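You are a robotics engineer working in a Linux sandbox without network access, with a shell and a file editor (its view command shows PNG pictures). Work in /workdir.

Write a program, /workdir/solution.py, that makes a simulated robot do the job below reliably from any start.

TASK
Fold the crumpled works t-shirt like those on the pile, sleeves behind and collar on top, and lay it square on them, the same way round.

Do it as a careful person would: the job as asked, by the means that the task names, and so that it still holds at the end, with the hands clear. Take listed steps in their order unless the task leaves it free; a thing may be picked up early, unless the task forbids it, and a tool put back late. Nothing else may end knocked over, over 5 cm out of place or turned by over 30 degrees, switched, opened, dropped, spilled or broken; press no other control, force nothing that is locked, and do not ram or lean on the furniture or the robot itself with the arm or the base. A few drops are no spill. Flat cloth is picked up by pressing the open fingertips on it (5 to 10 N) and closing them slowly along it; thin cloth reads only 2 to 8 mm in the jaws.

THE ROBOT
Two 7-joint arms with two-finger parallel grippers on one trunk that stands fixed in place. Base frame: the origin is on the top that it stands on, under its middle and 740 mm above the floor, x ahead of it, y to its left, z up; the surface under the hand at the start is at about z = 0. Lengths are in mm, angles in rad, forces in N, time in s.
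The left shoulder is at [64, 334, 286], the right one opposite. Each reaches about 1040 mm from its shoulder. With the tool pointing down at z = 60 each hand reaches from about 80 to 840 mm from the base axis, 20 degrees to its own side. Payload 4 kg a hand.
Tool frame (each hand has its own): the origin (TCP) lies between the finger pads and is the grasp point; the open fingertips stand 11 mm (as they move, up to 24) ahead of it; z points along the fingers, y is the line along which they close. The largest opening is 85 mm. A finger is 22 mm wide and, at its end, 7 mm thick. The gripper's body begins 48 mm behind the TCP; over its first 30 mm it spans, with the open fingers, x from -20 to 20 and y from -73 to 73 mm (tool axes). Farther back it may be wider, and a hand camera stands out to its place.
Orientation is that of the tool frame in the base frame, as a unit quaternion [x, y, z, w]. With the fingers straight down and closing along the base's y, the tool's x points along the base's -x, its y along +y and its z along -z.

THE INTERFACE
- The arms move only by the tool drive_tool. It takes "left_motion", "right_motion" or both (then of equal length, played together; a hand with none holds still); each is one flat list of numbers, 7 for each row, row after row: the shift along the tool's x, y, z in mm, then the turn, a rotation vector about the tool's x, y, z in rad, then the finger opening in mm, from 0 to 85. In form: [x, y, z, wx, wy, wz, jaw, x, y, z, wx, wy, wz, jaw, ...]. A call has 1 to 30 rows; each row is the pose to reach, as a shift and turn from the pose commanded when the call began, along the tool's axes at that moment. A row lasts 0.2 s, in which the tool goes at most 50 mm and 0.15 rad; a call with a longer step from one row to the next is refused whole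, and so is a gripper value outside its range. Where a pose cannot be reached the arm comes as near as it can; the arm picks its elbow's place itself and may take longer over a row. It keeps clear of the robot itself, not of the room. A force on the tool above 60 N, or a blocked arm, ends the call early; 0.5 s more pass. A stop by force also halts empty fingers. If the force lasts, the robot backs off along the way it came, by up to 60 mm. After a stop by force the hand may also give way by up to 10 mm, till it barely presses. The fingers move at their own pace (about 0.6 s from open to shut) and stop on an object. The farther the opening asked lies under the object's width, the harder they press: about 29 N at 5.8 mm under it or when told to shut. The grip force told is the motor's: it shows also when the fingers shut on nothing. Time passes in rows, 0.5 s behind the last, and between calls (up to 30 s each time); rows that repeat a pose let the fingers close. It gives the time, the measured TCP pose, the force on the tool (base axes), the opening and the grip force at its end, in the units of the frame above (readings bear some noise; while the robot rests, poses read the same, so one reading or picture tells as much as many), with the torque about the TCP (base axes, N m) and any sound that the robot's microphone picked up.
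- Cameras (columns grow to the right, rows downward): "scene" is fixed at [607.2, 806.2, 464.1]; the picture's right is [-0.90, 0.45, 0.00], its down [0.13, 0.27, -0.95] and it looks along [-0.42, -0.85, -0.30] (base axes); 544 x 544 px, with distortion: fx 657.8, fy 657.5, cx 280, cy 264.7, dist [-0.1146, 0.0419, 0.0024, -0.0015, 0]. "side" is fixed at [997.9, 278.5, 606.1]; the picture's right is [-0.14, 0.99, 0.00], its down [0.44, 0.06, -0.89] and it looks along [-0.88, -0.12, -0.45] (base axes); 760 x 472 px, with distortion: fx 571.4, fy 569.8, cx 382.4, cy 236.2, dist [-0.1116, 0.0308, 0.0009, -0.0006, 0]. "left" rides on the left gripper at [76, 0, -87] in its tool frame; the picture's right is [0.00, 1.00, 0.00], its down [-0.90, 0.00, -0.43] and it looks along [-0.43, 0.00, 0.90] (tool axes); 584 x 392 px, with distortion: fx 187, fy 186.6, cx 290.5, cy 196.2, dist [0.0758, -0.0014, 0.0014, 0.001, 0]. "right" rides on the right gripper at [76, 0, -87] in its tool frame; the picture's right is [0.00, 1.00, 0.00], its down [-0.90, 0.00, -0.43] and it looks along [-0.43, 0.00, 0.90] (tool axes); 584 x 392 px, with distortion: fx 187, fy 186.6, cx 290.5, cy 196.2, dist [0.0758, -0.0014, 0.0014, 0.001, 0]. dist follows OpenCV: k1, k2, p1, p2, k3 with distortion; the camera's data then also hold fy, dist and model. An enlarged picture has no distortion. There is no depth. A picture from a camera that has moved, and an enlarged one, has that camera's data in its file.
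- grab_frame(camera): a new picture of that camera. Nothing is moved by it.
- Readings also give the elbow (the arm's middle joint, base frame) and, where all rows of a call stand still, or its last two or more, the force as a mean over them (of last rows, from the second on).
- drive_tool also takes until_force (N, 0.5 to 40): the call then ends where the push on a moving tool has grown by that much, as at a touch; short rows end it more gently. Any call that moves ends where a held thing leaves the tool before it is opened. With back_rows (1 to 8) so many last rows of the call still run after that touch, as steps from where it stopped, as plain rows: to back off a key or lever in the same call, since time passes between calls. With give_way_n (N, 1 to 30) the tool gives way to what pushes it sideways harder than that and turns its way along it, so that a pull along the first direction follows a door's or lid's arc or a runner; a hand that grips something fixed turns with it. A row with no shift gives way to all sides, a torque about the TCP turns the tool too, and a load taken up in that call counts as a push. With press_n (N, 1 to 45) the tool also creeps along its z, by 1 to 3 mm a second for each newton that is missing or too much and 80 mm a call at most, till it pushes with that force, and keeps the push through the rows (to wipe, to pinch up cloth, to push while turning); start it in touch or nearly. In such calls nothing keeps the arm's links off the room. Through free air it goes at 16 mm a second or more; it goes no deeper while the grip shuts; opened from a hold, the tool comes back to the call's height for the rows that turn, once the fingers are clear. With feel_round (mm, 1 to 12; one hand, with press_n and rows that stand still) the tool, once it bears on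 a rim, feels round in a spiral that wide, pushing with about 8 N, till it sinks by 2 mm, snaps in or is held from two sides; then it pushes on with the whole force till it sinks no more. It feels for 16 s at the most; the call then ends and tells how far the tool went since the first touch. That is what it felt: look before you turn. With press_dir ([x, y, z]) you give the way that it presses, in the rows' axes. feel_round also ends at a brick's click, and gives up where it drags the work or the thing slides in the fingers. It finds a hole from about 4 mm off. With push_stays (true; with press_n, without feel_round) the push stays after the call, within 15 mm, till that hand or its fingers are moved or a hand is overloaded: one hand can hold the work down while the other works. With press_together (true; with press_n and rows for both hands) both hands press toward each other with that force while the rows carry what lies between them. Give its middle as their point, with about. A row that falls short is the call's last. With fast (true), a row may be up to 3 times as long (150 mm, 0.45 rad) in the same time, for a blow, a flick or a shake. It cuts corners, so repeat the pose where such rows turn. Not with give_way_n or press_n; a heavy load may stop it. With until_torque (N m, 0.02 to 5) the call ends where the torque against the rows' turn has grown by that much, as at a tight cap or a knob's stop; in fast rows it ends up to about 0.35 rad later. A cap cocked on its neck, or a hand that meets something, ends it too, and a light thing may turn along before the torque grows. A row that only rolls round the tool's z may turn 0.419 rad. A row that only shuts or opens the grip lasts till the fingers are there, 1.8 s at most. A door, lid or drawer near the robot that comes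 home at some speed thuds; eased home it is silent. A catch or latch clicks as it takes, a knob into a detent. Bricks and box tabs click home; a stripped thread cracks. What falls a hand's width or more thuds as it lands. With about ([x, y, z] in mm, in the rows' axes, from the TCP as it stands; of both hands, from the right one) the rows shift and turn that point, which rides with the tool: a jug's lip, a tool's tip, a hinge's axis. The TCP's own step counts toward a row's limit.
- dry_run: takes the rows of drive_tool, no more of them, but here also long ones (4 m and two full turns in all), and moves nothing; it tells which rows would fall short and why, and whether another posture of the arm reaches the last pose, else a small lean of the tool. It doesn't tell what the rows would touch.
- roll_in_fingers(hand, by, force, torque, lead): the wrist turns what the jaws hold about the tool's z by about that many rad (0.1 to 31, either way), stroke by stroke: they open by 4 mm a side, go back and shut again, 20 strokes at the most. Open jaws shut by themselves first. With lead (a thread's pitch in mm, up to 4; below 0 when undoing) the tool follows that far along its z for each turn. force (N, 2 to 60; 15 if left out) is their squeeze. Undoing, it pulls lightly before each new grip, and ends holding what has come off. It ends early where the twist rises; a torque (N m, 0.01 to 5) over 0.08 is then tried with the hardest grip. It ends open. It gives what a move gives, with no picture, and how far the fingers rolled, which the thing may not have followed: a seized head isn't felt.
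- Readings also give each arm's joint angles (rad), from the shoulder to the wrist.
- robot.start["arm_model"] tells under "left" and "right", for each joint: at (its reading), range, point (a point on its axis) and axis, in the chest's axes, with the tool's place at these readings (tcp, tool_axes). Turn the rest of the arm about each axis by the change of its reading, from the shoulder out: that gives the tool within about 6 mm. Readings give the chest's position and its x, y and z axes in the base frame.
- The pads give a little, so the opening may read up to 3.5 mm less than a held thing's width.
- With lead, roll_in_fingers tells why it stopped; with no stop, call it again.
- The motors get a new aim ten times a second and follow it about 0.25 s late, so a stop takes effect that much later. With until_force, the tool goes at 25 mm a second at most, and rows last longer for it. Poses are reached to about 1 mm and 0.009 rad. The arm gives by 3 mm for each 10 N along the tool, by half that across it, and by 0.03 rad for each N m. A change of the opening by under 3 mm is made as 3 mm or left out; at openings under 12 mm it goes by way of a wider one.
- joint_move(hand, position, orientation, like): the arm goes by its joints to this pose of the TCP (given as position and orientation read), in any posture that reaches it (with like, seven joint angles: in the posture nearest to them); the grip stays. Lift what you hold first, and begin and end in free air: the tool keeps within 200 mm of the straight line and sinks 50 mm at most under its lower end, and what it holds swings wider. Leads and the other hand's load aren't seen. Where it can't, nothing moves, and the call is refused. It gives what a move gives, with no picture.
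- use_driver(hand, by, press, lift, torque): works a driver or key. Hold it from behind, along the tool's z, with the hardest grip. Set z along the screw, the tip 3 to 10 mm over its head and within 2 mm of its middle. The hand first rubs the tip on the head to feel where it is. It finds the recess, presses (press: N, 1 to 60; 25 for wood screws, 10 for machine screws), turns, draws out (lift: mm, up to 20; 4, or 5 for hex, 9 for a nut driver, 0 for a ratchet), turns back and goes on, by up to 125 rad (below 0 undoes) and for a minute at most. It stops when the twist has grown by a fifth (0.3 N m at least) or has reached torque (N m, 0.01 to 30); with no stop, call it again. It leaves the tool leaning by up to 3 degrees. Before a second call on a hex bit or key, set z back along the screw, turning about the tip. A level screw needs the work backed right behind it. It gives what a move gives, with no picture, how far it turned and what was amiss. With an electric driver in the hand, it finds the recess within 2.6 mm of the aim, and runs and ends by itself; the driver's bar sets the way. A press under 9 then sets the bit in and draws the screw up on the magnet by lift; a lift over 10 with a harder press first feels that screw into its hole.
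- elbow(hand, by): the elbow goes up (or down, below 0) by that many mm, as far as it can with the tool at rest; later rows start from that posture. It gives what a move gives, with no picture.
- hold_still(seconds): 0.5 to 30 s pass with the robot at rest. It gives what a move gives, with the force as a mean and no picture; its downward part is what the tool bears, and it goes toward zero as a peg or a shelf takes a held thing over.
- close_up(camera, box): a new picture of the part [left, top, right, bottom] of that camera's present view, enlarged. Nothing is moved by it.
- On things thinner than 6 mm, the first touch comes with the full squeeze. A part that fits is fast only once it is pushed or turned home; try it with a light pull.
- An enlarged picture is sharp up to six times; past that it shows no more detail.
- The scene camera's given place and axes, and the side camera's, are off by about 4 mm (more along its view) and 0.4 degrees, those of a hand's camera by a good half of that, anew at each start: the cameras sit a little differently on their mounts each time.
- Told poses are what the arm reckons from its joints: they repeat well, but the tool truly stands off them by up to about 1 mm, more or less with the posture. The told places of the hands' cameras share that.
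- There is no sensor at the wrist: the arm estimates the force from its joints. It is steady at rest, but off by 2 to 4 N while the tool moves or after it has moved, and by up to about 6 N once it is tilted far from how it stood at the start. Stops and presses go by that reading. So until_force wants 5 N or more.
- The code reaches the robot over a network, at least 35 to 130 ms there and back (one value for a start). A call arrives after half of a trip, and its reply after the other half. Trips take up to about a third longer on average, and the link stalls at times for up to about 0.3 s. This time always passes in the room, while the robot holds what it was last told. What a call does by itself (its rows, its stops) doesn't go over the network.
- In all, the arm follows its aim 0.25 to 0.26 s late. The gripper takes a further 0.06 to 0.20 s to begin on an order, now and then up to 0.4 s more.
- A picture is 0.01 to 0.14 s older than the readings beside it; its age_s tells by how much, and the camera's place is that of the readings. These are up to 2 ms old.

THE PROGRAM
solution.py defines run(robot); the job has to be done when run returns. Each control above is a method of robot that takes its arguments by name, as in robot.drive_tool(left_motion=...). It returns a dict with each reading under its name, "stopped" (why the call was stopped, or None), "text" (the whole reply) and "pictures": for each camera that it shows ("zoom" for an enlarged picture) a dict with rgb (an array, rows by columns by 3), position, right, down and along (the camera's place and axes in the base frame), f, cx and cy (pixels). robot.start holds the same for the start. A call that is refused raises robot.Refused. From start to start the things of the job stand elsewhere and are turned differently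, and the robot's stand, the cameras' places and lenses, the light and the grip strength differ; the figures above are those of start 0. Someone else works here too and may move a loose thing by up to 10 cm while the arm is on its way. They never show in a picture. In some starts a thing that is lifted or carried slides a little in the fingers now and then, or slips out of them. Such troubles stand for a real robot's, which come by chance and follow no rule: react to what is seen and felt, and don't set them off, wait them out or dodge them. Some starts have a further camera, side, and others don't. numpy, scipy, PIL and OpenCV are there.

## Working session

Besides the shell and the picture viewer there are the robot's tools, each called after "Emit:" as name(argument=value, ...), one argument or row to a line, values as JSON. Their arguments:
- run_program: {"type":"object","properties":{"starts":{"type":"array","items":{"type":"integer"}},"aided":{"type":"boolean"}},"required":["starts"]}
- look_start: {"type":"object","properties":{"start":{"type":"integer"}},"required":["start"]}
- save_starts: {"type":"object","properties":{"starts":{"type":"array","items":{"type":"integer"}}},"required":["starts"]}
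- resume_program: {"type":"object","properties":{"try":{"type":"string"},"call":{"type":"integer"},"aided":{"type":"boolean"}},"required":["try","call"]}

Start 0 reads:
time: 0.0
left_position: [472.4, 378.7, 298.5]
left_orientation: [-0.001, 1.0, 0.0, 0.001]
left_ft_force: [0.0, 0.0, 0.0]
left_ft_torque: [0.0, 0.0, 0.0]
left_width: 85.3
left_grasp_force: 0.1
left_joint angles: [0.716, 0.456, 1.26, 1.599, -0.44, 1.41, -2.557]
left_elbow: [210.2, 211.9, 661.0]
right_position: [376.0, -23.2, 282.6]
right_orientation: [-0.001, 1.0, 0.001, 0.001]
right_ft_force: [0.0, 0.0, 0.0]
right_ft_torque: [0.0, 0.0, 0.0]
right_width: 85.3
right_grasp_force: 0.0
right_joint angles: [0.745, 0.337, -0.031, 1.527, 0.01, 1.276, 2.365]
right_elbow: [166.2, -239.9, 683.0]
chest position: [0.1, 0.1, 285.9]
chest axes: [[1.0, 0.0, 0.0], [0.0, 1.0, 0.0], [0.0, 0.0, 1.0]]
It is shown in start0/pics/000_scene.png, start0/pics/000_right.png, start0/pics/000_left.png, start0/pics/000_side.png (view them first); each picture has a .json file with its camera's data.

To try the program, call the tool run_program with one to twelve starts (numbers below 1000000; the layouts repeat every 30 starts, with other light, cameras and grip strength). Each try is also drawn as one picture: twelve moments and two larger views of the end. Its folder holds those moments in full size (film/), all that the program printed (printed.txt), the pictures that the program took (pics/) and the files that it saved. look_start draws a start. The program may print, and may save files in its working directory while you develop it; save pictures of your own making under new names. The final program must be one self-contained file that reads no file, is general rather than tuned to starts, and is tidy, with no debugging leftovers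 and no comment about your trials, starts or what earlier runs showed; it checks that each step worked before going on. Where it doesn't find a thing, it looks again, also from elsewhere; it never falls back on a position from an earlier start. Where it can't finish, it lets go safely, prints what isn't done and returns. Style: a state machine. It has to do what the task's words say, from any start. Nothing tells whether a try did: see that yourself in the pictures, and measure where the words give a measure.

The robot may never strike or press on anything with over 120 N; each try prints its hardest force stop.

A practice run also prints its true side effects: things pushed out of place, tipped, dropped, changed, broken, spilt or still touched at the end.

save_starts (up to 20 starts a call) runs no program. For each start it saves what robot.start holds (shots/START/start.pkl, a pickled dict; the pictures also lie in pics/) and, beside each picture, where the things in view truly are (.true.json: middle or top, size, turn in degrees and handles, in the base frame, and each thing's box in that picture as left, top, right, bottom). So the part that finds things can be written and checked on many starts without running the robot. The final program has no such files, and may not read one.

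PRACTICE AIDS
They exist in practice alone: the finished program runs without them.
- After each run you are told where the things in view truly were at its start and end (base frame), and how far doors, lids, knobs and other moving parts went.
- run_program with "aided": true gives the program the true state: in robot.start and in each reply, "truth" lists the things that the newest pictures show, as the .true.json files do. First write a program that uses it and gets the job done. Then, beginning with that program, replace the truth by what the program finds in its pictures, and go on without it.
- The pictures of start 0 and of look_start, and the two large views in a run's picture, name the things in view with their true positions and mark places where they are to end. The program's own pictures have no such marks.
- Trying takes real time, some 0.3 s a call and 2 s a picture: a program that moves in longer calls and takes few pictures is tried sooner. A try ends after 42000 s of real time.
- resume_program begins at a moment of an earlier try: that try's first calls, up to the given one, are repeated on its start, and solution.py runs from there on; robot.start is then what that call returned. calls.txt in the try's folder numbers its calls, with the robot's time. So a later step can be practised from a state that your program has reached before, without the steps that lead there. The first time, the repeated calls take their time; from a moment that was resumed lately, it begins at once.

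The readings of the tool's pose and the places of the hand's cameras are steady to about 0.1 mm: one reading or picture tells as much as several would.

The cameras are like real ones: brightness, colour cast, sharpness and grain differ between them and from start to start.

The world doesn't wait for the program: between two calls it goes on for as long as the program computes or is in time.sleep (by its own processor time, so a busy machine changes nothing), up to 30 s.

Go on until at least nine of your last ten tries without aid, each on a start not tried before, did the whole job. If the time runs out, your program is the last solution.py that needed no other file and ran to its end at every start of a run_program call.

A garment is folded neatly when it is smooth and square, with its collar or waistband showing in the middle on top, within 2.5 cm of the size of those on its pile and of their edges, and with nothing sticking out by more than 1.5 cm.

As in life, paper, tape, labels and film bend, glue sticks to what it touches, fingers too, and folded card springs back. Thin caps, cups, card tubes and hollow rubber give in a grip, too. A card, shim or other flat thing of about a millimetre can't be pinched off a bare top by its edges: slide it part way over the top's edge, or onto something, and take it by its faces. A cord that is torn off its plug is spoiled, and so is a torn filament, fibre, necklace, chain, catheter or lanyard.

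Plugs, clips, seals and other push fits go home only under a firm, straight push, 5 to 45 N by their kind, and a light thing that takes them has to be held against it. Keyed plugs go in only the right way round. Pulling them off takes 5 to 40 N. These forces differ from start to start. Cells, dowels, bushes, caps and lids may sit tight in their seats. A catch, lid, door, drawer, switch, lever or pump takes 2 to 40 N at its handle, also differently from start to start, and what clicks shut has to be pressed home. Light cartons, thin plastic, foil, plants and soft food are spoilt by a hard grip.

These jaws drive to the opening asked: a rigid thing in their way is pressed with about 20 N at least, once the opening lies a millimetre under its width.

```bash
cd /workdir; ls -laR . | head -60; cat start0/pics/*.json; nproc; free -g; python3 -V; pip list 2>/dev/null
```

```text
.:
total 16
drwxr-xr-x  4 agent agent 4096 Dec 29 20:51 .
drwxr-xr-x 22 root  root  4096 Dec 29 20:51 ..
drwxr-xr-x  2 agent agent 4096 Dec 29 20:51 pics
drwxr-xr-x  3 agent agent 4096 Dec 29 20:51 start0

./pics:
total 8
drwxr-xr-x 2 agent agent 4096 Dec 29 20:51 .
drwxr-xr-x 4 agent agent 4096 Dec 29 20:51 ..

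./start0:
total 12
drwxr-xr-x 3 agent agent 4096 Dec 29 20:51 .
drwxr-xr-x 4 agent agent 4096 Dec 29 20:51 ..
drwxr-xr-x 2 agent agent 4096 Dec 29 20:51 pics

./start0/pics:
total 1416
drwxr-xr-x 2 agent agent   4096 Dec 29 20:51 .
drwxr-xr-x 3 agent agent   4096 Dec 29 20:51 ..
-rw-r--r-- 1 agent agent    269 Jan  1  1970 000_left.json
-rw-r--r-- 1 agent agent 270882 Jan  1  1970 000_left.png
-rw-r--r-- 1 agent agent    269 Jan  1  1970 000_right.json
-rw-r--r-- 1 agent agent 307584 Jan  1  1970 000_right.png
-rw-r--r-- 1 agent agent    273 Jan  1  1970 000_scene.json
-rw-r--r-- 1 agent agent 419003 Jan  1  1970 000_scene.png
-rw-r--r-- 1 agent agent    273 Jan  1  1970 000_side.json
-rw-r--r-- 1 agent agent 415606 Jan  1  1970 000_side.png
{"position": [396.6, 378.8, 384.9], "right": [-0.0017, 1.0, 0.0004], "down": [0.9021, 0.0013, 0.4316], "along": [0.4316, 0.0012, -0.9021], "f": 187.0, "cx": 290.5, "cy": 196.2, "fy": 186.6, "dist": [0.0758, -0.0014, 0.0014, 0.001, 0], "model": "radial", "age_s": 0.044}{"position": [299.2, -24.0, 369.6], "right": [-0.0008, 1.0, 0.0018], "down": [0.9018, -0.0001, 0.4322], "along": [0.4322, 0.002, -0.9018], "f": 187.0, "cx": 290.5, "cy": 196.2, "fy": 186.6, "dist": [0.0758, -0.0014, 0.0014, 0.001, 0], "model": "radial", "age_s": 0.034}{"position": [607.2, 806.2, 464.1], "right": [-0.8955, 0.4451, 0.0], "down": [0.134, 0.2697, -0.9536], "along": [-0.4244, -0.8539, -0.3012], "f": 657.8, "cx": 280.0, "cy": 264.7, "fy": 657.5, "dist": [-0.1146, 0.0419, 0.0024, -0.0015, 0], "model": "radial", "age_s": 0.034}{"position": [997.9, 278.5, 606.1], "right": [-0.1386, 0.9903, 0.0], "down": [0.4447, 0.0622, -0.8935], "along": [-0.8849, -0.1239, -0.449], "f": 571.4, "cx": 382.4, "cy": 236.2, "fy": 569.8, "dist": [-0.1116, 0.0308, 0.0009, -0.0006, 0],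 "model": "radial", "age_s": 0.018}2
               total        used        free      shared  buff/cache   available
Mem:               3           0           3           0           0           3
Swap:              0           0           0
Python 3.13.15
```

View /workdir/start0/pics/000_scene.png

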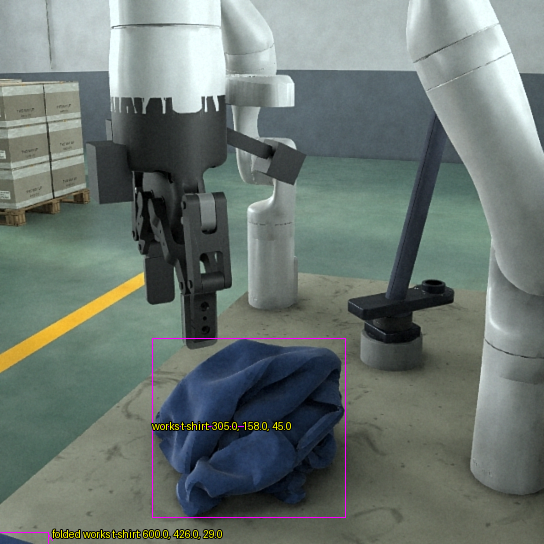

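View /workdir/start0/pics/000_side.png

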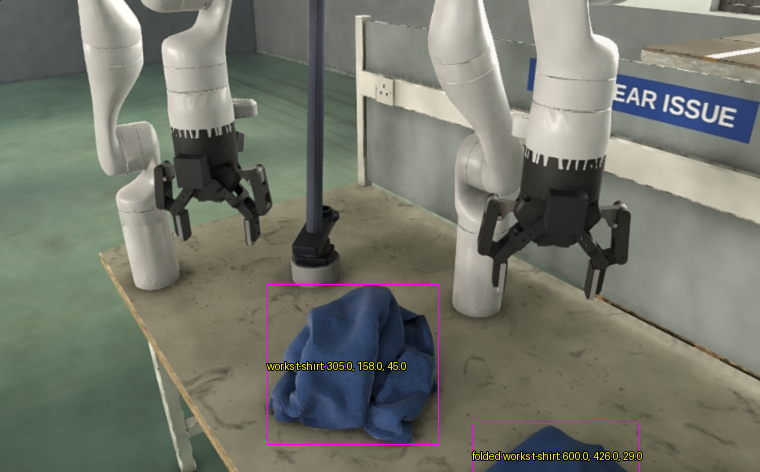

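View /workdir/start0/pics/000_left.png

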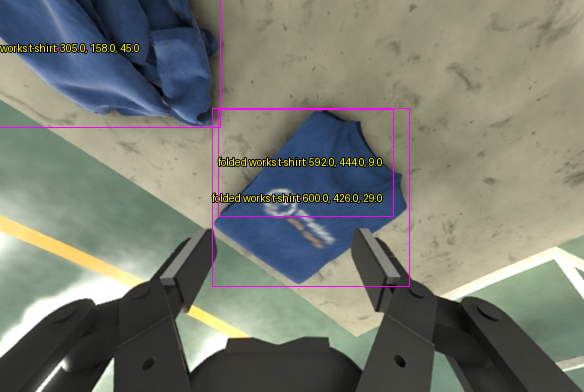

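View /workdir/start0/pics/000_right.png

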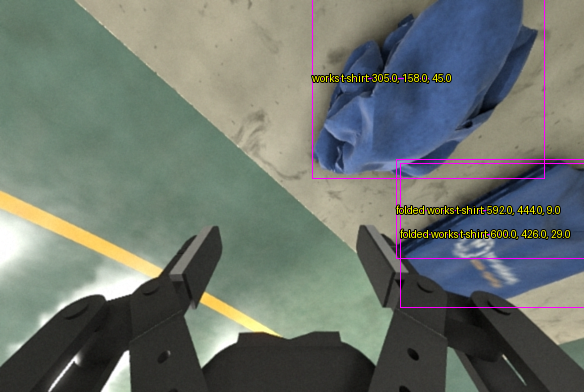

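Emit:
save_starts(
  starts=[0,1,2,3,4,5,6,7,8,9,10,11,12,13,14,15,16,17,18,19],
)

```text
shots/0: start.pkl, pics/000_scene.true.json, pics/000_right.true.json, pics/000_left.true.json, pics/000_side.true.json
shots/1: start.pkl, pics/000_scene.true.json, pics/000_right.true.json, pics/000_left.true.json, pics/000_side.true.json
shots/2: start.pkl, pics/000_scene.true.json, pics/000_right.true.json, pics/000_left.true.json, pics/000_side.true.json
shots/3: start.pkl, pics/000_scene.true.json, pics/000_right.true.json, pics/000_left.true.json, pics/000_side.true.json
shots/4: start.pkl, pics/000_scene.true.json, pics/000_right.true.json, pics/000_left.true.json, pics/000_side.true.json
shots/5: start.pkl, pics/000_scene.true.json, pics/000_right.true.json, pics/000_left.true.json, pics/000_side.true.json
shots/6: start.pkl, pics/000_scene.true.json, pics/000_right.true.json, pics/000_left.true.json, pics/000_side.true.json
shots/7: start.pkl, pics/000_scene.true.json, pics/000_right.true.json, pics/000_left.true.json, pics/000_side.true.json
shots/8: start.pkl, pics/000_scene.true.json, pics/000_right.true.json, pics/000_left.true.json, pics/000_side.true.json
shots/9: start.pkl, pics/000_scene.true.json, pics/000_right.true.json, pics/000_left.true.json, pics/000_side.true.json
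shots/10: start.pkl, pics/000_scene.true.json, pics/000_right.true.json, pics/000_left.true.json, pics/000_side.true.json
shots/11: start.pkl, pics/000_scene.true.json, pics/000_right.true.json, pics/000_left.true.json, pics/000_side.true.json
shots/12: start.pkl, pics/000_scene.true.json, pics/000_right.true.json, pics/000_left.true.json, pics/000_side.true.json
shots/13: start.pkl, pics/000_scene.true.json, pics/000_right.true.json, pics/000_left.true.json, pics/000_side.true.json
shots/14: start.pkl, pics/000_scene.true.json, pics/000_right.true.json, pics/000_left.true.json, pics/000_side.true.json
shots/15: start.pkl, pics/000_scene.true.json, pics/000_right.true.json, pics/000_left.true.json, pics/000_side.true.json
shots/16: start.pkl, pics/000_scene.true.json, pics/000_right.true.json, pics/000_left.true.json, pics/000_side.true.json
shots/17: start.pkl, pics/000_scene.true.json, pics/000_right.true.json, pics/000_left.true.json, pics/000_side.true.json
shots/18: start.pkl, pics/000_scene.true.json, pics/000_right.true.json, pics/000_left.true.json, pics/000_side.true.json
shots/19: start.pkl, pics/000_scene.true.json, pics/000_right.true.json, pics/000_left.true.json, pics/000_side.true.json
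```

Emit:
look_start(
  start=1,
)

```text
time: 0.0
left_position: [396.9, 483.1, 289.5]
left_orientation: [-0.001, 1.0, 0.0, 0.001]
left_ft_force: [0.0, 0.0, 0.0]
left_ft_torque: [0.0, 0.0, 0.0]
left_width: 85.2
left_grasp_force: 0.1
left_joint angles: [0.066, 0.183, 0.597, 1.742, -0.11, 1.248, -2.585]
left_elbow: [139.8, 331.0, 699.1]
right_position: [375.4, 18.7, 324.3]
right_orientation: [0.0, 1.0, 0.0, -0.001]
right_ft_force: [0.0, 0.0, 0.0]
right_ft_torque: [0.0, 0.0, 0.0]
right_width: 85.2
right_grasp_force: 0.0
right_joint angles: [0.836, 0.387, 0.007, 1.316, -0.003, 1.44, 2.313]
right_elbow: [169.9, -216.0, 674.9]
chest position: [-0.2, 0.0, 285.6]
chest axes: [[1.0, 0.0, 0.0], [0.0, 1.0, 0.0], [0.0, 0.0, 1.0]]
pictures: runs/002_start1/pics/000_scene.png, runs/002_start1/pics/000_right.png, runs/002_start1/pics/000_left.png, runs/002_start1/pics/000_side.png
```

Emit:
save_starts(
  starts=[20,21,22,23,24,25,26,27,28,29],
)

```text
shots/20: start.pkl, pics/000_scene.true.json, pics/000_right.true.json, pics/000_left.true.json, pics/000_side.true.json
shots/21: start.pkl, pics/000_scene.true.json, pics/000_right.true.json, pics/000_left.true.json, pics/000_side.true.json
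shots/22: start.pkl, pics/000_scene.true.json, pics/000_right.true.json, pics/000_left.true.json, pics/000_side.true.json
shots/23: start.pkl, pics/000_scene.true.json, pics/000_right.true.json, pics/000_left.true.json, pics/000_side.true.json
shots/24: start.pkl, pics/000_scene.true.json, pics/000_right.true.json, pics/000_left.true.json, pics/000_side.true.json
shots/25: start.pkl, pics/000_scene.true.json, pics/000_right.true.json, pics/000_left.true.json, pics/000_side.true.json
shots/26: start.pkl, pics/000_scene.true.json, pics/000_right.true.json, pics/000_left.true.json, pics/000_side.true.json
shots/27: start.pkl, pics/000_scene.true.json, pics/000_right.true.json, pics/000_left.true.json, pics/000_side.true.json
shots/28: start.pkl, pics/000_scene.true.json, pics/000_right.true.json, pics/000_left.true.json, pics/000_side.true.json
shots/29: start.pkl, pics/000_scene.true.json, pics/000_right.true.json, pics/000_left.true.json, pics/000_side.true.json
```

```bash
cd /workdir; ls -R shots/0; for f in shots/0/pics/*.true.json; do echo $f; cat $f; echo; done; python3 -c "
import pickle
d=pickle.load(open('shots/0/start.pkl','rb'))
for k,v in d.items():
    if k=='pictures':
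        for c,p in v.items(): print(c,{a:(b.shape if hasattr(b,'shape') else b) for a,b in p.items()})
    else: print(k,v)
"; python3 -c "
import numpy,scipy,cv2,PIL; print(numpy.__version__,scipy.__version__,cv2.__version__,PIL.__version__)"; python3 -c "help('modules')" 2>/dev/null | tail -80; which gcc g++ cc clang
```

```text
shots/0:
pics
start.pkl

shots/0/pics:
000_left.json
000_left.png
000_left.true.json
000_right.json
000_right.png
000_right.true.json
000_scene.json
000_scene.png
000_scene.true.json
000_side.json
000_side.png
000_side.true.json
shots/0/pics/000_left.true.json
{"time_s": 0.0, "things": [{"name": "works t-shirt", "centre": [305.0, 158.0, 45.0], "corners": [[231.0, 76.0, 1.0], [390.0, 23.0, 2.0], [427.0, 239.0, 1.0], [241.0, 239.0, 90.0]], "top_z": 133.0, "own_corners": [[293.0, 157.0, 55.0], [337.0, 78.0, 2.0], [296.0, 133.0, 1.0], [427.0, 190.0, 1.0]], "lies_open": 0.13, "neck": [343.0, 163.0, 4.0], "box": [-45, -28, 220, 127]}, {"name": "folded works t-shirt", "centre": [600.0, 426.0, 29.0], "size": [286.0, 372.0, 20.0], "yaw": 46.0, "tilt": 0, "foot_top_z": [20.0, 39.0], "box": [212, 108, 409, 286]}, {"name": "folded works t-shirt", "centre": [592.0, 444.0, 9.0], "size": [286.0, 372.0, 20.0], "yaw": 44.0, "tilt": 0, "foot_top_z": [-4.0, 22.0], "box": [218, 109, 393, 216]}]}
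shots/0/pics/000_right.true.json
{"time_s": 0.0, "things": [{"name": "works t-shirt", "centre": [305.0, 158.0, 45.0], "corners": [[231.0, 76.0, 1.0], [390.0, 23.0, 2.0], [427.0, 239.0, 1.0], [241.0, 239.0, 90.0]], "top_z": 133.0, "own_corners": [[293.0, 157.0, 55.0], [337.0, 78.0, 2.0], [296.0, 133.0, 1.0], [427.0, 190.0, 1.0]], "lies_open": 0.13, "neck": [343.0, 163.0, 4.0], "box": [312, -18, 544, 178]}, {"name": "folded works t-shirt", "centre": [600.0, 426.0, 29.0], "size": [286.0, 372.0, 20.0], "yaw": 46.0, "tilt": 0, "foot_top_z": [20.0, 39.0], "box": [400, 163, 616, 307]}, {"name": "folded works t-shirt", "centre": [592.0, 444.0, 9.0], "size": [286.0, 372.0, 20.0], "yaw": 44.0, "tilt": 0, "foot_top_z": [-4.0, 22.0], "box": [396, 159, 590, 258]}]}
shots/0/pics/000_scene.true.json
{"time_s": 0.0, "things": [{"name": "works t-shirt", "centre": [305.0, 158.0, 45.0], "corners": [[231.0, 76.0, 1.0], [390.0, 23.0, 2.0], [427.0, 239.0, 1.0], [241.0, 239.0, 90.0]], "top_z": 133.0, "own_corners": [[293.0, 157.0, 55.0], [337.0, 78.0, 2.0], [296.0, 133.0, 1.0], [427.0, 190.0, 1.0]], "lies_open": 0.13, "neck": [343.0, 163.0, 4.0], "box": [152, 338, 345, 517]}, {"name": "folded works t-shirt", "centre": [600.0, 426.0, 29.0], "size": [286.0, 372.0, 20.0], "yaw": 46.0, "tilt": 0, "foot_top_z": [20.0, 39.0], "box": [-3, 532, 48, 548]}, {"name": "folded works t-shirt", "centre": [592.0, 444.0, 9.0], "size": [286.0, 372.0, 20.0], "yaw": 44.0, "tilt": 0, "foot_top_z": [-4.0, 22.0]}]}
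shots/0/pics/000_side.true.json
{"time_s": 0.0, "things": [{"name": "works t-shirt", "centre": [305.0, 158.0, 45.0], "corners": [[231.0, 76.0, 1.0], [390.0, 23.0, 2.0], [427.0, 239.0, 1.0], [241.0, 239.0, 90.0]], "top_z": 133.0, "own_corners": [[293.0, 157.0, 55.0], [337.0, 78.0, 2.0], [296.0, 133.0, 1.0], [427.0, 190.0, 1.0]], "lies_open": 0.13, "neck": [343.0, 163.0, 4.0], "box": [267, 284, 438, 444]}, {"name": "folded works t-shirt", "centre": [600.0, 426.0, 29.0], "size": [286.0, 372.0, 20.0], "yaw": 46.0, "tilt": 0, "foot_top_z": [20.0, 39.0], "box": [472, 423, 639, 484]}, {"name": "folded works t-shirt", "centre": [592.0, 444.0, 9.0], "size": [286.0, 372.0, 20.0], "yaw": 44.0, "tilt": 0, "foot_top_z": [-4.0, 22.0]}]}
stopped None
text time: 0.0
left_position: [472.4, 378.7, 298.5]
left_orientation: [-0.001, 1.0, 0.0, 0.001]
left_ft_force: [0.0, 0.0, 0.0]
left_ft_torque: [0.0, 0.0, 0.0]
left_width: 85.3
left_grasp_force: 0.1
left_joint angles: [0.716, 0.456, 1.26, 1.599, -0.44, 1.41, -2.557]
left_elbow: [210.2, 211.9, 661.0]
right_position: [376.0, -23.2, 282.6]
right_orientation: [-0.001, 1.0, 0.001, 0.001]
right_ft_force: [0.0, 0.0, 0.0]
right_ft_torque: [0.0, 0.0, 0.0]
right_width: 85.3
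right_grasp_force: 0.0
right_joint angles: [0.745, 0.337, -0.031, 1.527, 0.01, 1.276, 2.365]
right_elbow: [166.2, -239.9, 683.0]
chest position: [0.1, 0.1, 285.9]
chest axes: [[1.0, 0.0, 0.0], [0.0, 1.0, 0.0], [0.0, 0.0, 1.0]]
time 0.0
left_position [472.4, 378.7, 298.5]
left_orientation [-0.001, 1.0, 0.0, 0.001]
left_ft_force [0.0, 0.0, 0.0]
left_ft_torque [0.0, 0.0, 0.0]
left_width 85.3
left_grasp_force 0.1
left_joint angles [0.716, 0.456, 1.26, 1.599, -0.44, 1.41, -2.557]
left_elbow [210.2, 211.9, 661.0]
right_position [376.0, -23.2, 282.6]
right_orientation [-0.001, 1.0, 0.001, 0.001]
right_ft_force [0.0, 0.0, 0.0]
right_ft_torque [0.0, 0.0, 0.0]
right_width 85.3
right_grasp_force 0.0
right_joint angles [0.745, 0.337, -0.031, 1.527, 0.01, 1.276, 2.365]
right_elbow [166.2, -239.9, 683.0]
chest position [0.1, 0.1, 285.9]
chest axes [[1.0, 0.0, 0.0], [0.0, 1.0, 0.0], [0.0, 0.0, 1.0]]
scene {'position': (3,), 'right': (3,), 'down': (3,), 'along': (3,), 'f': 657.8, 'cx': 280.0, 'cy': 264.7, 'fy': 657.5, 'dist': (5,), 'model': 'radial', 'age_s': 0.034, 'rgb': (544, 544, 3)}
right {'position': (3,), 'right': (3,), 'down': (3,), 'along': (3,), 'f': 187.0, 'cx': 290.5, 'cy': 196.2, 'fy': 186.6, 'dist': (5,), 'model': 'radial', 'age_s': 0.034, 'rgb': (392, 584, 3)}
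left {'position': (3,), 'right': (3,), 'down': (3,), 'along': (3,), 'f': 187.0, 'cx': 290.5, 'cy': 196.2, 'fy': 186.6, 'dist': (5,), 'model': 'radial', 'age_s': 0.044, 'rgb': (392, 584, 3)}
side {'position': (3,), 'right': (3,), 'down': (3,), 'along': (3,), 'f': 571.4, 'cx': 382.4, 'cy': 236.2, 'fy': 569.8, 'dist': (5,), 'model': 'radial', 'age_s': 0.018, 'rgb': (472, 760, 3)}
arm_model {'left': {'at': [0.71541, 0.45623, 1.2603, 1.59837, -0.43982, 1.40953, -2.55673], 'range': [[-3.05433, 3.05433], [-2.19911, 2.19911], [-3.05433, 3.05433], [0.03491, 2.53073], [-3.05433, 3.05433], [-2.04204, 2.04204], [-3.05433, 3.05433]], 'point': [[60.0, 330.0, -128.3], [63.5, 334.1, 0.0], [137.7, 278.1, 188.9], [210.4, 212.2, 375.1], [384.6, 321.1, 339.2], [471.8, 378.8, 322.3], [472.2, 378.7, 154.9]], 'axis': [[0.0, 0.0, -1.0], [0.656, 0.7548, 0.0], [0.3325, -0.289, 0.8978], [-0.4447, 0.7914, 0.4194], [0.8222, 0.5465, -0.1594], [-0.5537, 0.8327, -0.001], [0.0016, -0.0001, -1.0]], 'slides': [False, False, False, False, False, False, False], 'tcp': [472.4, 378.7, 12.8], 'tool_axes': [[-1.0, -0.002, -0.0016], [-0.002, 1.0, -0.0001], [0.0016, -0.0001, -1.0]]}, 'right': {'at': [0.74491, 0.33667, -0.03194, 1.52734, 0.01117, 1.27531, 2.36422], 'range': [[-3.05433, 3.05433], [-2.19911, 2.19911], [-3.05433, 3.05433], [0.03491, 2.53073], [-3.05433, 3.05433], [-2.04204, 2.04204], [-3.05433, 3.05433]], 'point': [[60.0, -330.0, -128.3], [63.6, -334.0, 0.0], [119.1, -291.5, 198.6], [165.7, -239.8, 397.2], [303.3, -95.2, 337.1], [375.4, -23.9, 306.5], [375.6, -23.5, 139.0]], 'axis': [[0.0, 0.0, 1.0], [-0.678, 0.7351, 0.0], [-0.2429, -0.224, -0.9438], [-0.6997, 0.7143, 0.0105], [-0.6818, -0.6721, 0.2889], [-0.7021, 0.7121, -0.0002], [-0.0018, -0.0016, 1.0]], 'slides': [False, False, False, False, False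, False, False], 'tcp': [375.9, -23.3, -3.0], 'tool_axes': [[-1.0, -0.0009, -0.0018], [-0.0009, 1.0, 0.0016], [0.0018, 0.0016, -1.0]]}}
2.3.5 1.16.1 4.12.0 12.3.0
__future__          _string             fileinput           resource
__hello__           _strptime           fnmatch             rlcompleter
__phello__          _struct             fractions           robot_link
_abc                _suggestions        fsspec              runpy
_aix_support        _symtable           ftplib              sched
_android_support    _sysconfig          functools           scipy
_apple_support      _sysconfigdata__linux_x86_64-linux-gnu gc                  secrets
_ast                _testbuffer         genericpath         select
_asyncio            _testcapi           getopt              selectors
_bisect             _testclinic         getpass             shelve
_blake2             _testclinic_limited gettext             shlex
_bz2                _testexternalinspection glfw                shutil
_codecs             _testimportmultiple glob                signal
_codecs_cn          _testinternalcapi   graphlib            site
_codecs_hk          _testlimitedcapi    grp                 smtplib
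_codecs_iso2022     _testmultiphase     gzip                socket
_codecs_jp          _testsinglephase    hashlib             socketserver
_codecs_kr          _thread             heapq               sqlite3
_codecs_tw          _threading_local    hmac                sre_compile
_collections        _tokenize           html                sre_constants
_collections_abc    _tracemalloc        http                sre_parse
_colorize           _typing             idlelib             ssl
_compat_pickle      _uuid               imaplib             stat
_compression        _warnings           importlib           statistics
_contextvars        _weakref            importlib_resources string
_csv                _weakrefset         inspect             stringprep
_ctypes             _xxtestfuzz         io                  struct
_ctypes_test        _zoneinfo           ipaddress           subprocess
_curses             abc                 itertools           symtable
_curses_panel       absl                json                sys
_datetime           antigravity         keyword             sysconfig
_dbm                argparse            linecache           syslog
_decimal            array               locale              tabnanny
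_elementtree        ast                 logging             tarfile
_functools          asyncio             lzma                tempfile
_gdbm               atexit              mailbox             termios
_hashlib            base64              marshal             test
_heapq              bdb                 math                textwrap
_imp                binascii            mimetypes           this
_interpchannels     bisect              mmap                threading
_interpqueues       builtins            modulefinder        time
_interpreters       bz2                 mujoco              timeit
_io                 cProfile            multiprocessing     tkinter
_ios_support        calendar            netrc               token
_json               cmath               ntpath              tokenize
_locale             cmd                 nturl2path          tomllib
_lsprof             code                numbers             trace
_lzma               codecs              numpy               traceback
_markupbase         codeop              opcode              tracemalloc
_md5                collections         operator            tty
_multibytecodec     colorsys            optparse            turtle
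_multiprocessing    compileall          os                  turtledemo
_opcode             concurrent          pathlib             types
_opcode_metadata    configparser        pdb                 typing
_operator           contextlib          pickle              typing_extensions
_osx_support        contextvars         pickletools         unicodedata
_pickle             copy                pkgutil             unittest
_posixshmem         copyreg             platform            urllib
_posixsubprocess    csv                 plistlib            uuid
_py_abc             ctypes              poplib              venv
_pydatetime         curses              posix               warnings
_pydecimal          cv2                 posixpath           wave
_pyio               dataclasses         pprint              weakref
_pylong             datetime            profile             webbrowser
_pyrepl             dbm                 pstats              wsgiref
_queue              decimal             pty                 xml
_random             difflib             pwd                 xmlrpc
_sha1               dis                 py_compile          xxlimited
_sha2               doctest             pyclbr              xxlimited_35
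_sha3               email               pydoc               xxsubtype
_signal             encodings           pydoc_data          zipapp
_sitebuiltins       ensurepip           pyexpat             zipfile
_socket             enum                queue               zipimport
_sqlite3            errno               quopri              zipp
_sre                etils               random              zlib
_ssl                faulthandler        re                  zoneinfo

Enter any module name to get more help.  Or, type "modules spam" to search
for modules whose name or summary contain the string "spam".
which: no gcc in (/usr/local/sbin:/usr/local/bin:/usr/sbin:/usr/bin:/sbin:/bin)
which: no g++ in (/usr/local/sbin:/usr/local/bin:/usr/sbin:/usr/bin:/sbin:/bin)
which: no cc in (/usr/local/sbin:/usr/local/bin:/usr/sbin:/usr/bin:/sbin:/bin)
which: no clang in (/usr/local/sbin:/usr/local/bin:/usr/sbin:/usr/bin:/sbin:/bin)
```

```bash
cd /workdir; mkdir -p v; cat > sheet.py <<'E'
import pickle,json,numpy as np,cv2,sys,glob
def load(s): return pickle.load(open(f'shots/{s}/start.pkl','rb'))
def truth(s):
    T={}
    for f in glob.glob(f'shots/{s}/pics/*.true.json'):
        for t in json.load(open(f))['things']:
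            T[(t['name'],tuple(t['centre']))]=t
    return list(T.values())
if __name__=='__main__':
  for g in range(5):
    rows=[]
    for s in range(g*6,g*6+6):
        d=load(s); ims=[]
        for c in ['scene','side','right','left']:
            if c in d['pictures']:
                im=d['pictures'][c]['rgb']; 
            else: im=np.zeros((472,760,3),np.uint8)
            W={'scene':300,'side':440,'right':440,'left':440}[c]
            ims.append(cv2.resize(im,(W,295),interpolation=cv2.INTER_AREA))
        r=np.hstack(ims); cv2.putText(r,str(s),(5,25),0,1,(255,0,0),2); rows.append(r)
    cv2.imwrite(f'v/sheet{g}.png',np.vstack(rows)[...,::-1])
  for s in range(30):
    d=load(s)
    print(s,list(d['pictures']),d['left_position'],d['right_position'],d['pictures']['scene']['position'], d['pictures']['side']['position'] if 'side' in d['pictures'] else '')
    for t in truth(s): print('    ',t['name'],t['centre'],t.get('size',''),t.get('yaw',''),t.get('top_z',''),t.get('lies_open',''))
E
python3 sheet.py
```

```text
0 ['scene', 'right', 'left', 'side'] [472.4, 378.7, 298.5] [376.0, -23.2, 282.6] [607.2 806.2 464.1] [997.9 278.5 606.1]
     works t-shirt [305.0, 158.0, 45.0]   133.0 0.13
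     folded works t-shirt [600.0, 426.0, 29.0] [286.0, 372.0, 20.0] 46.0  
     folded works t-shirt [592.0, 444.0, 9.0] [286.0, 372.0, 20.0] 44.0  
1 ['scene', 'right', 'left', 'side'] [396.9, 483.1, 289.5] [375.4, 18.7, 324.3] [1001.  -111.9  361. ] [761.5 392.  804.5]
     works t-shirt [355.0, 189.0, 45.0]   133.0 0.13
     folded works t-shirt [671.0, 497.0, 29.0] [286.0, 372.0, 20.0] 46.0  
     folded works t-shirt [663.0, 514.0, 9.0] [286.0, 372.0, 20.0] 44.0  
2 ['scene', 'right', 'left', 'side'] [417.8, 347.7, 321.2] [535.0, -94.0, 277.7] [1069.7 -837.9  540.2] [-238.8  415.5  635.2]
     works t-shirt [253.0, 107.0, 45.0]   133.0 0.13
     folded works t-shirt [565.0, 391.0, 29.0] [286.0, 372.0, 20.0] 46.0  
     folded works t-shirt [557.0, 408.0, 9.0] [286.0, 372.0, 20.0] 44.0  
3 ['scene', 'right', 'left', 'side'] [424.0, 431.6, 361.0] [375.3, -27.5, 279.6] [936.7 596.2 427.9] [-240.9  384.4  720.7]
     works t-shirt [314.0, 144.0, 45.0]   133.0 0.13
     folded works t-shirt [600.0, 426.0, 29.0] [286.0, 372.0, 20.0] 46.0  
     folded works t-shirt [592.0, 444.0, 9.0] [286.0, 372.0, 20.0] 44.0  
4 ['scene', 'right', 'left', 'side'] [408.3, 501.9, 347.5] [376.1, -10.5, 321.1] [1079.8  155.4  488.2] [231.9 777.5 735.5]
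     works t-shirt [431.0, 180.0, 45.0]   133.0 0.13
     folded works t-shirt [671.0, 497.0, 29.0] [286.0, 372.0, 20.0] 46.0  
     folded works t-shirt [663.0, 514.0, 9.0] [286.0, 372.0, 20.0] 44.0  
5 ['scene', 'right', 'left', 'side'] [390.3, 490.9, 364.0] [375.7, -21.8, 371.7] [998.2 516.1 497.4] [1048.7  283.4 1102.6]
     works t-shirt [353.0, 207.0, 45.0]   133.0 0.13
     folded works t-shirt [671.0, 497.0, 29.0] [286.0, 372.0, 20.0] 46.0  
6 ['scene', 'right', 'left', 'side'] [452.8, 469.2, 281.9] [375.6, -12.1, 375.2] [1073.8  415.5  349.5] [ 678.  -332.8  677.9]
     works t-shirt [350.0, 218.0, 45.0]   133.0 0.13
     folded works t-shirt [671.0, 497.0, 29.0] [286.0, 372.0, 20.0] 46.0  
     folded works t-shirt [663.0, 514.0, 9.0] [286.0, 372.0, 20.0] 44.0  
7 ['scene', 'right', 'left', 'side'] [477.9, 259.5, 308.2] [441.7, -128.3, 314.3] [992.9 468.3 345.9] [853.1 -53.3 826.1]
     works t-shirt [191.0, 38.0, 45.0]   133.0 0.13
     folded works t-shirt [530.0, 356.0, 29.0] [286.0, 372.0, 20.0] 46.0  
     folded works t-shirt [522.0, 373.0, 9.0] [286.0, 372.0, 20.0] 44.0  
8 ['scene', 'right', 'left', 'side'] [405.6, 217.0, 322.5] [444.7, -116.7, 328.8] [658.1 622.2 540.2] [-105.6  437.3  761.9]
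     works t-shirt [197.0, 36.0, 45.0]   133.0 0.13
     folded works t-shirt [530.0, 356.0, 29.0] [286.0, 372.0, 20.0] 46.0  
     folded works t-shirt [522.0, 373.0, 9.0] [286.0, 372.0, 20.0] 44.0  
9 ['scene', 'right', 'left', 'side'] [419.9, 187.8, 336.2] [428.4, -169.6, 304.6] [927.7 435.6 378.9] [ 910.8 -173.7  663.5]
     works t-shirt [193.0, -37.0, 45.0]   133.0 0.13
     folded works t-shirt [565.0, 320.0, 29.0] [286.0, 372.0, 20.0] 46.0  
     folded works t-shirt [557.0, 337.0, 9.0] [286.0, 372.0, 20.0] 44.0  
10 ['scene', 'right', 'left', 'side'] [459.0, -24.3, 365.3] [416.1, -627.0, 298.4] [-642.  -484.8  478.4] [ 719.8 -659.6  848. ]
     works t-shirt [153.0, -135.0, 45.0]   133.0 0.13
     folded works t-shirt [127.0, -576.0, 29.0] [286.0, 372.0, 20.0] -89.0  
     folded works t-shirt [145.0, -583.0, 9.0] [286.0, 372.0, 20.0] -91.0  
11 ['scene', 'right', 'left', 'side'] [465.7, 280.6, 343.6] [367.6, -79.7, 341.8] [ 943.8 -849.3  447.2] [872.3 382.9 653.7]
     works t-shirt [194.0, 76.0, 45.0]   133.0 0.13
     folded works t-shirt [530.0, 356.0, 29.0] [286.0, 372.0, 20.0] 46.0  
     folded works t-shirt [522.0, 373.0, 9.0] [286.0, 372.0, 20.0] 44.0  
12 ['scene', 'right', 'left', 'side'] [422.9, 181.4, 318.7] [442.8, -125.2, 316.3] [1033.2  -48.6  411.1] [-142.7 -505.5  644. ]
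     works t-shirt [180.0, 16.0, 45.0]   133.0 0.13
     folded works t-shirt [530.0, 356.0, 29.0] [286.0, 372.0, 20.0] 46.0  
     folded works t-shirt [522.0, 373.0, 9.0] [286.0, 372.0, 20.0] 44.0  
13 ['scene', 'right', 'left', 'side'] [394.5, 237.1, 372.9] [435.5, -147.4, 323.1] [939.2 433.2 375.3] [-102.8  473.   737.7]
     works t-shirt [197.0, 28.0, 45.0]   133.0 0.13
     folded works t-shirt [530.0, 356.0, 29.0] [286.0, 372.0, 20.0] 46.0  
     folded works t-shirt [522.0, 373.0, 9.0] [286.0, 372.0, 20.0] 44.0  
14 ['scene', 'right', 'left', 'side'] [458.7, -35.3, 367.9] [380.3, -498.5, 333.7] [-512.  -456.4  514.6] [ 877.3 -314.2  707.2]
     works t-shirt [194.0, -187.0, 45.0]   133.0 0.13
     folded works t-shirt [177.0, -626.0, 29.0] [286.0, 372.0, 20.0] -89.0  
     folded works t-shirt [195.0, -633.0, 9.0] [286.0, 372.0, 20.0] -91.0  
15 ['scene', 'right', 'left', 'side'] [414.4, 198.1, 325.4] [367.6, -83.0, 374.7] [965.3 215.4 406.3] [-130.6 -411.8  706.6]
     works t-shirt [182.0, 20.0, 45.0]   133.0 0.13
     folded works t-shirt [530.0, 356.0, 29.0] [286.0, 372.0, 20.0] 46.0  
     folded works t-shirt [522.0, 373.0, 9.0] [286.0, 372.0, 20.0] 44.0  
16 ['scene', 'right', 'left', 'side'] [457.0, -54.3, 386.7] [386.1, -494.2, 367.9] [ 954.1 -515.6  573.7] [-708.7 -328.8  931.4]
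     works t-shirt [171.0, -153.0, 45.0]   133.0 0.13
     folded works t-shirt [426.0, -459.0, 29.0] [286.0, 372.0, 20.0] -44.0  
     folded works t-shirt [443.0, -451.0, 9.0] [286.0, 372.0, 20.0] -46.0  
17 ['scene', 'right', 'left', 'side'] [444.3, 409.6, 298.5] [372.4, -53.2, 350.5] [978.5 535.4 398.5] [1119.7  367.9 1007.7]
     works t-shirt [291.0, 141.0, 45.0]   133.0 0.13
     folded works t-shirt [600.0, 426.0, 29.0] [286.0, 372.0, 20.0] 46.0  
     folded works t-shirt [592.0, 444.0, 9.0] [286.0, 372.0, 20.0] 44.0  
18 ['scene', 'right', 'left', 'side'] [408.2, 211.6, 383.6] [423.7, -178.3, 333.0] [1056.1  -97.   394.6] [ 672.4 -571.6  600.6]
     works t-shirt [201.0, -30.0, 45.0]   133.0 0.13
     folded works t-shirt [530.0, 356.0, 29.0] [286.0, 372.0, 20.0] 46.0  
     folded works t-shirt [522.0, 373.0, 9.0] [286.0, 372.0, 20.0] 44.0  
19 ['scene', 'right', 'left', 'side'] [446.1, 486.1, 302.1] [375.2, 29.4, 297.3] [1092.6  261.7  383.5] [ 778.5 -142.   745.6]
     works t-shirt [385.0, 136.0, 45.0]   133.0 0.13
     folded works t-shirt [671.0, 497.0, 29.0] [286.0, 372.0, 20.0] 46.0  
     folded works t-shirt [663.0, 514.0, 9.0] [286.0, 372.0, 20.0] 44.0  
20 ['scene', 'right', 'left', 'side'] [461.2, 495.2, 303.0] [375.3, 28.7, 328.9] [ 781.5 -521.7  540.2] [742.9 679.2 714.4]
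     works t-shirt [125.0, 127.0, 45.0]   133.0 0.13
21 ['scene', 'right', 'left', 'side'] [383.2, 254.8, 375.3] [374.6, -34.0, 334.1] [742.9 576.4 436.6] [-246.2  363.   660.9]
     works t-shirt [244.0, 110.0, 45.0]   133.0 0.13
     folded works t-shirt [565.0, 391.0, 29.0] [286.0, 372.0, 20.0] 46.0  
     folded works t-shirt [557.0, 408.0, 9.0] [286.0, 372.0, 20.0] 44.0  
22 ['scene', 'right', 'left', 'side'] [392.6, 505.1, 383.8] [373.8, 37.7, 303.3] [1403.  -112.6  393. ] [ 795.8 -272.4  626.7]
     works t-shirt [399.0, 171.0, 45.0]   133.0 0.13
23 ['scene', 'right', 'left', 'side'] [459.6, 14.1, 386.4] [399.3, -442.2, 319.2] [1040.1  848.9  394. ] [ 956.4 -295.8  706.8]
     works t-shirt [207.0, -58.0, 45.0]   133.0 0.13
     folded works t-shirt [459.0, 285.0, 29.0] [286.0, 372.0, 20.0] 46.0  
24 ['scene', 'right', 'left', 'side'] [320.8, 196.1, 382.4] [426.4, -172.4, 311.3] [989.8 171.4 371.6] [ 822.5 -378.2 1127.3]
     works t-shirt [194.0, 64.0, 45.0]   133.0 0.13
     folded works t-shirt [530.0, 356.0, 29.0] [286.0, 372.0, 20.0] 46.0  
25 ['scene', 'right', 'left', 'side'] [454.3, -66.7, 386.3] [422.6, -639.0, 322.0] [-864.7 -746.4  590. ] [  804.1 -1013.5  1029.9]
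     works t-shirt [202.0, -133.0, 45.0]   133.0 0.13
     folded works t-shirt [177.0, -626.0, 29.0] [286.0, 372.0, 20.0] -89.0  
     folded works t-shirt [195.0, -633.0, 9.0] [286.0, 372.0, 20.0] -91.0  
26 ['scene', 'right', 'left', 'side'] [459.3, 0.1, 384.9] [451.5, -404.0, 377.9] [828.3 562.1 351.4] [-407.1 -730.1  986.6]
     works t-shirt [197.0, -35.0, 45.0]   133.0 0.13
27 ['scene', 'right', 'left', 'side'] [329.2, 182.6, 379.6] [443.7, -121.2, 303.9] [996.1  39.3 365. ] [-108.9 -587.6  591.5]
     works t-shirt [207.0, 99.0, 45.0]   133.0 0.13
     folded works t-shirt [530.0, 356.0, 29.0] [286.0, 372.0, 20.0] 46.0  
28 ['scene', 'right', 'left', 'side'] [543.3, -2.4, 316.4] [428.4, -457.0, 289.6] [640.5 444.6 544.2] [-266.  -517.9  798.4]
     works t-shirt [174.0, -135.0, 45.0]   133.0 0.13
     folded works t-shirt [177.0, -626.0, 29.0] [286.0, 372.0, 20.0] -89.0  
     folded works t-shirt [195.0, -633.0, 9.0] [286.0, 372.0, 20.0] -91.0  
29 ['scene', 'right', 'left', 'side'] [392.8, 488.3, 349.3] [373.2, 43.1, 279.1] [908.4 363.7 535.9] [-513.3  676.2 1034.1]
     works t-shirt [144.0, 125.0, 45.0]   133.0 0.13
     folded works t-shirt [123.0, 626.0, 29.0] [286.0, 372.0, 20.0] 91.0  
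```

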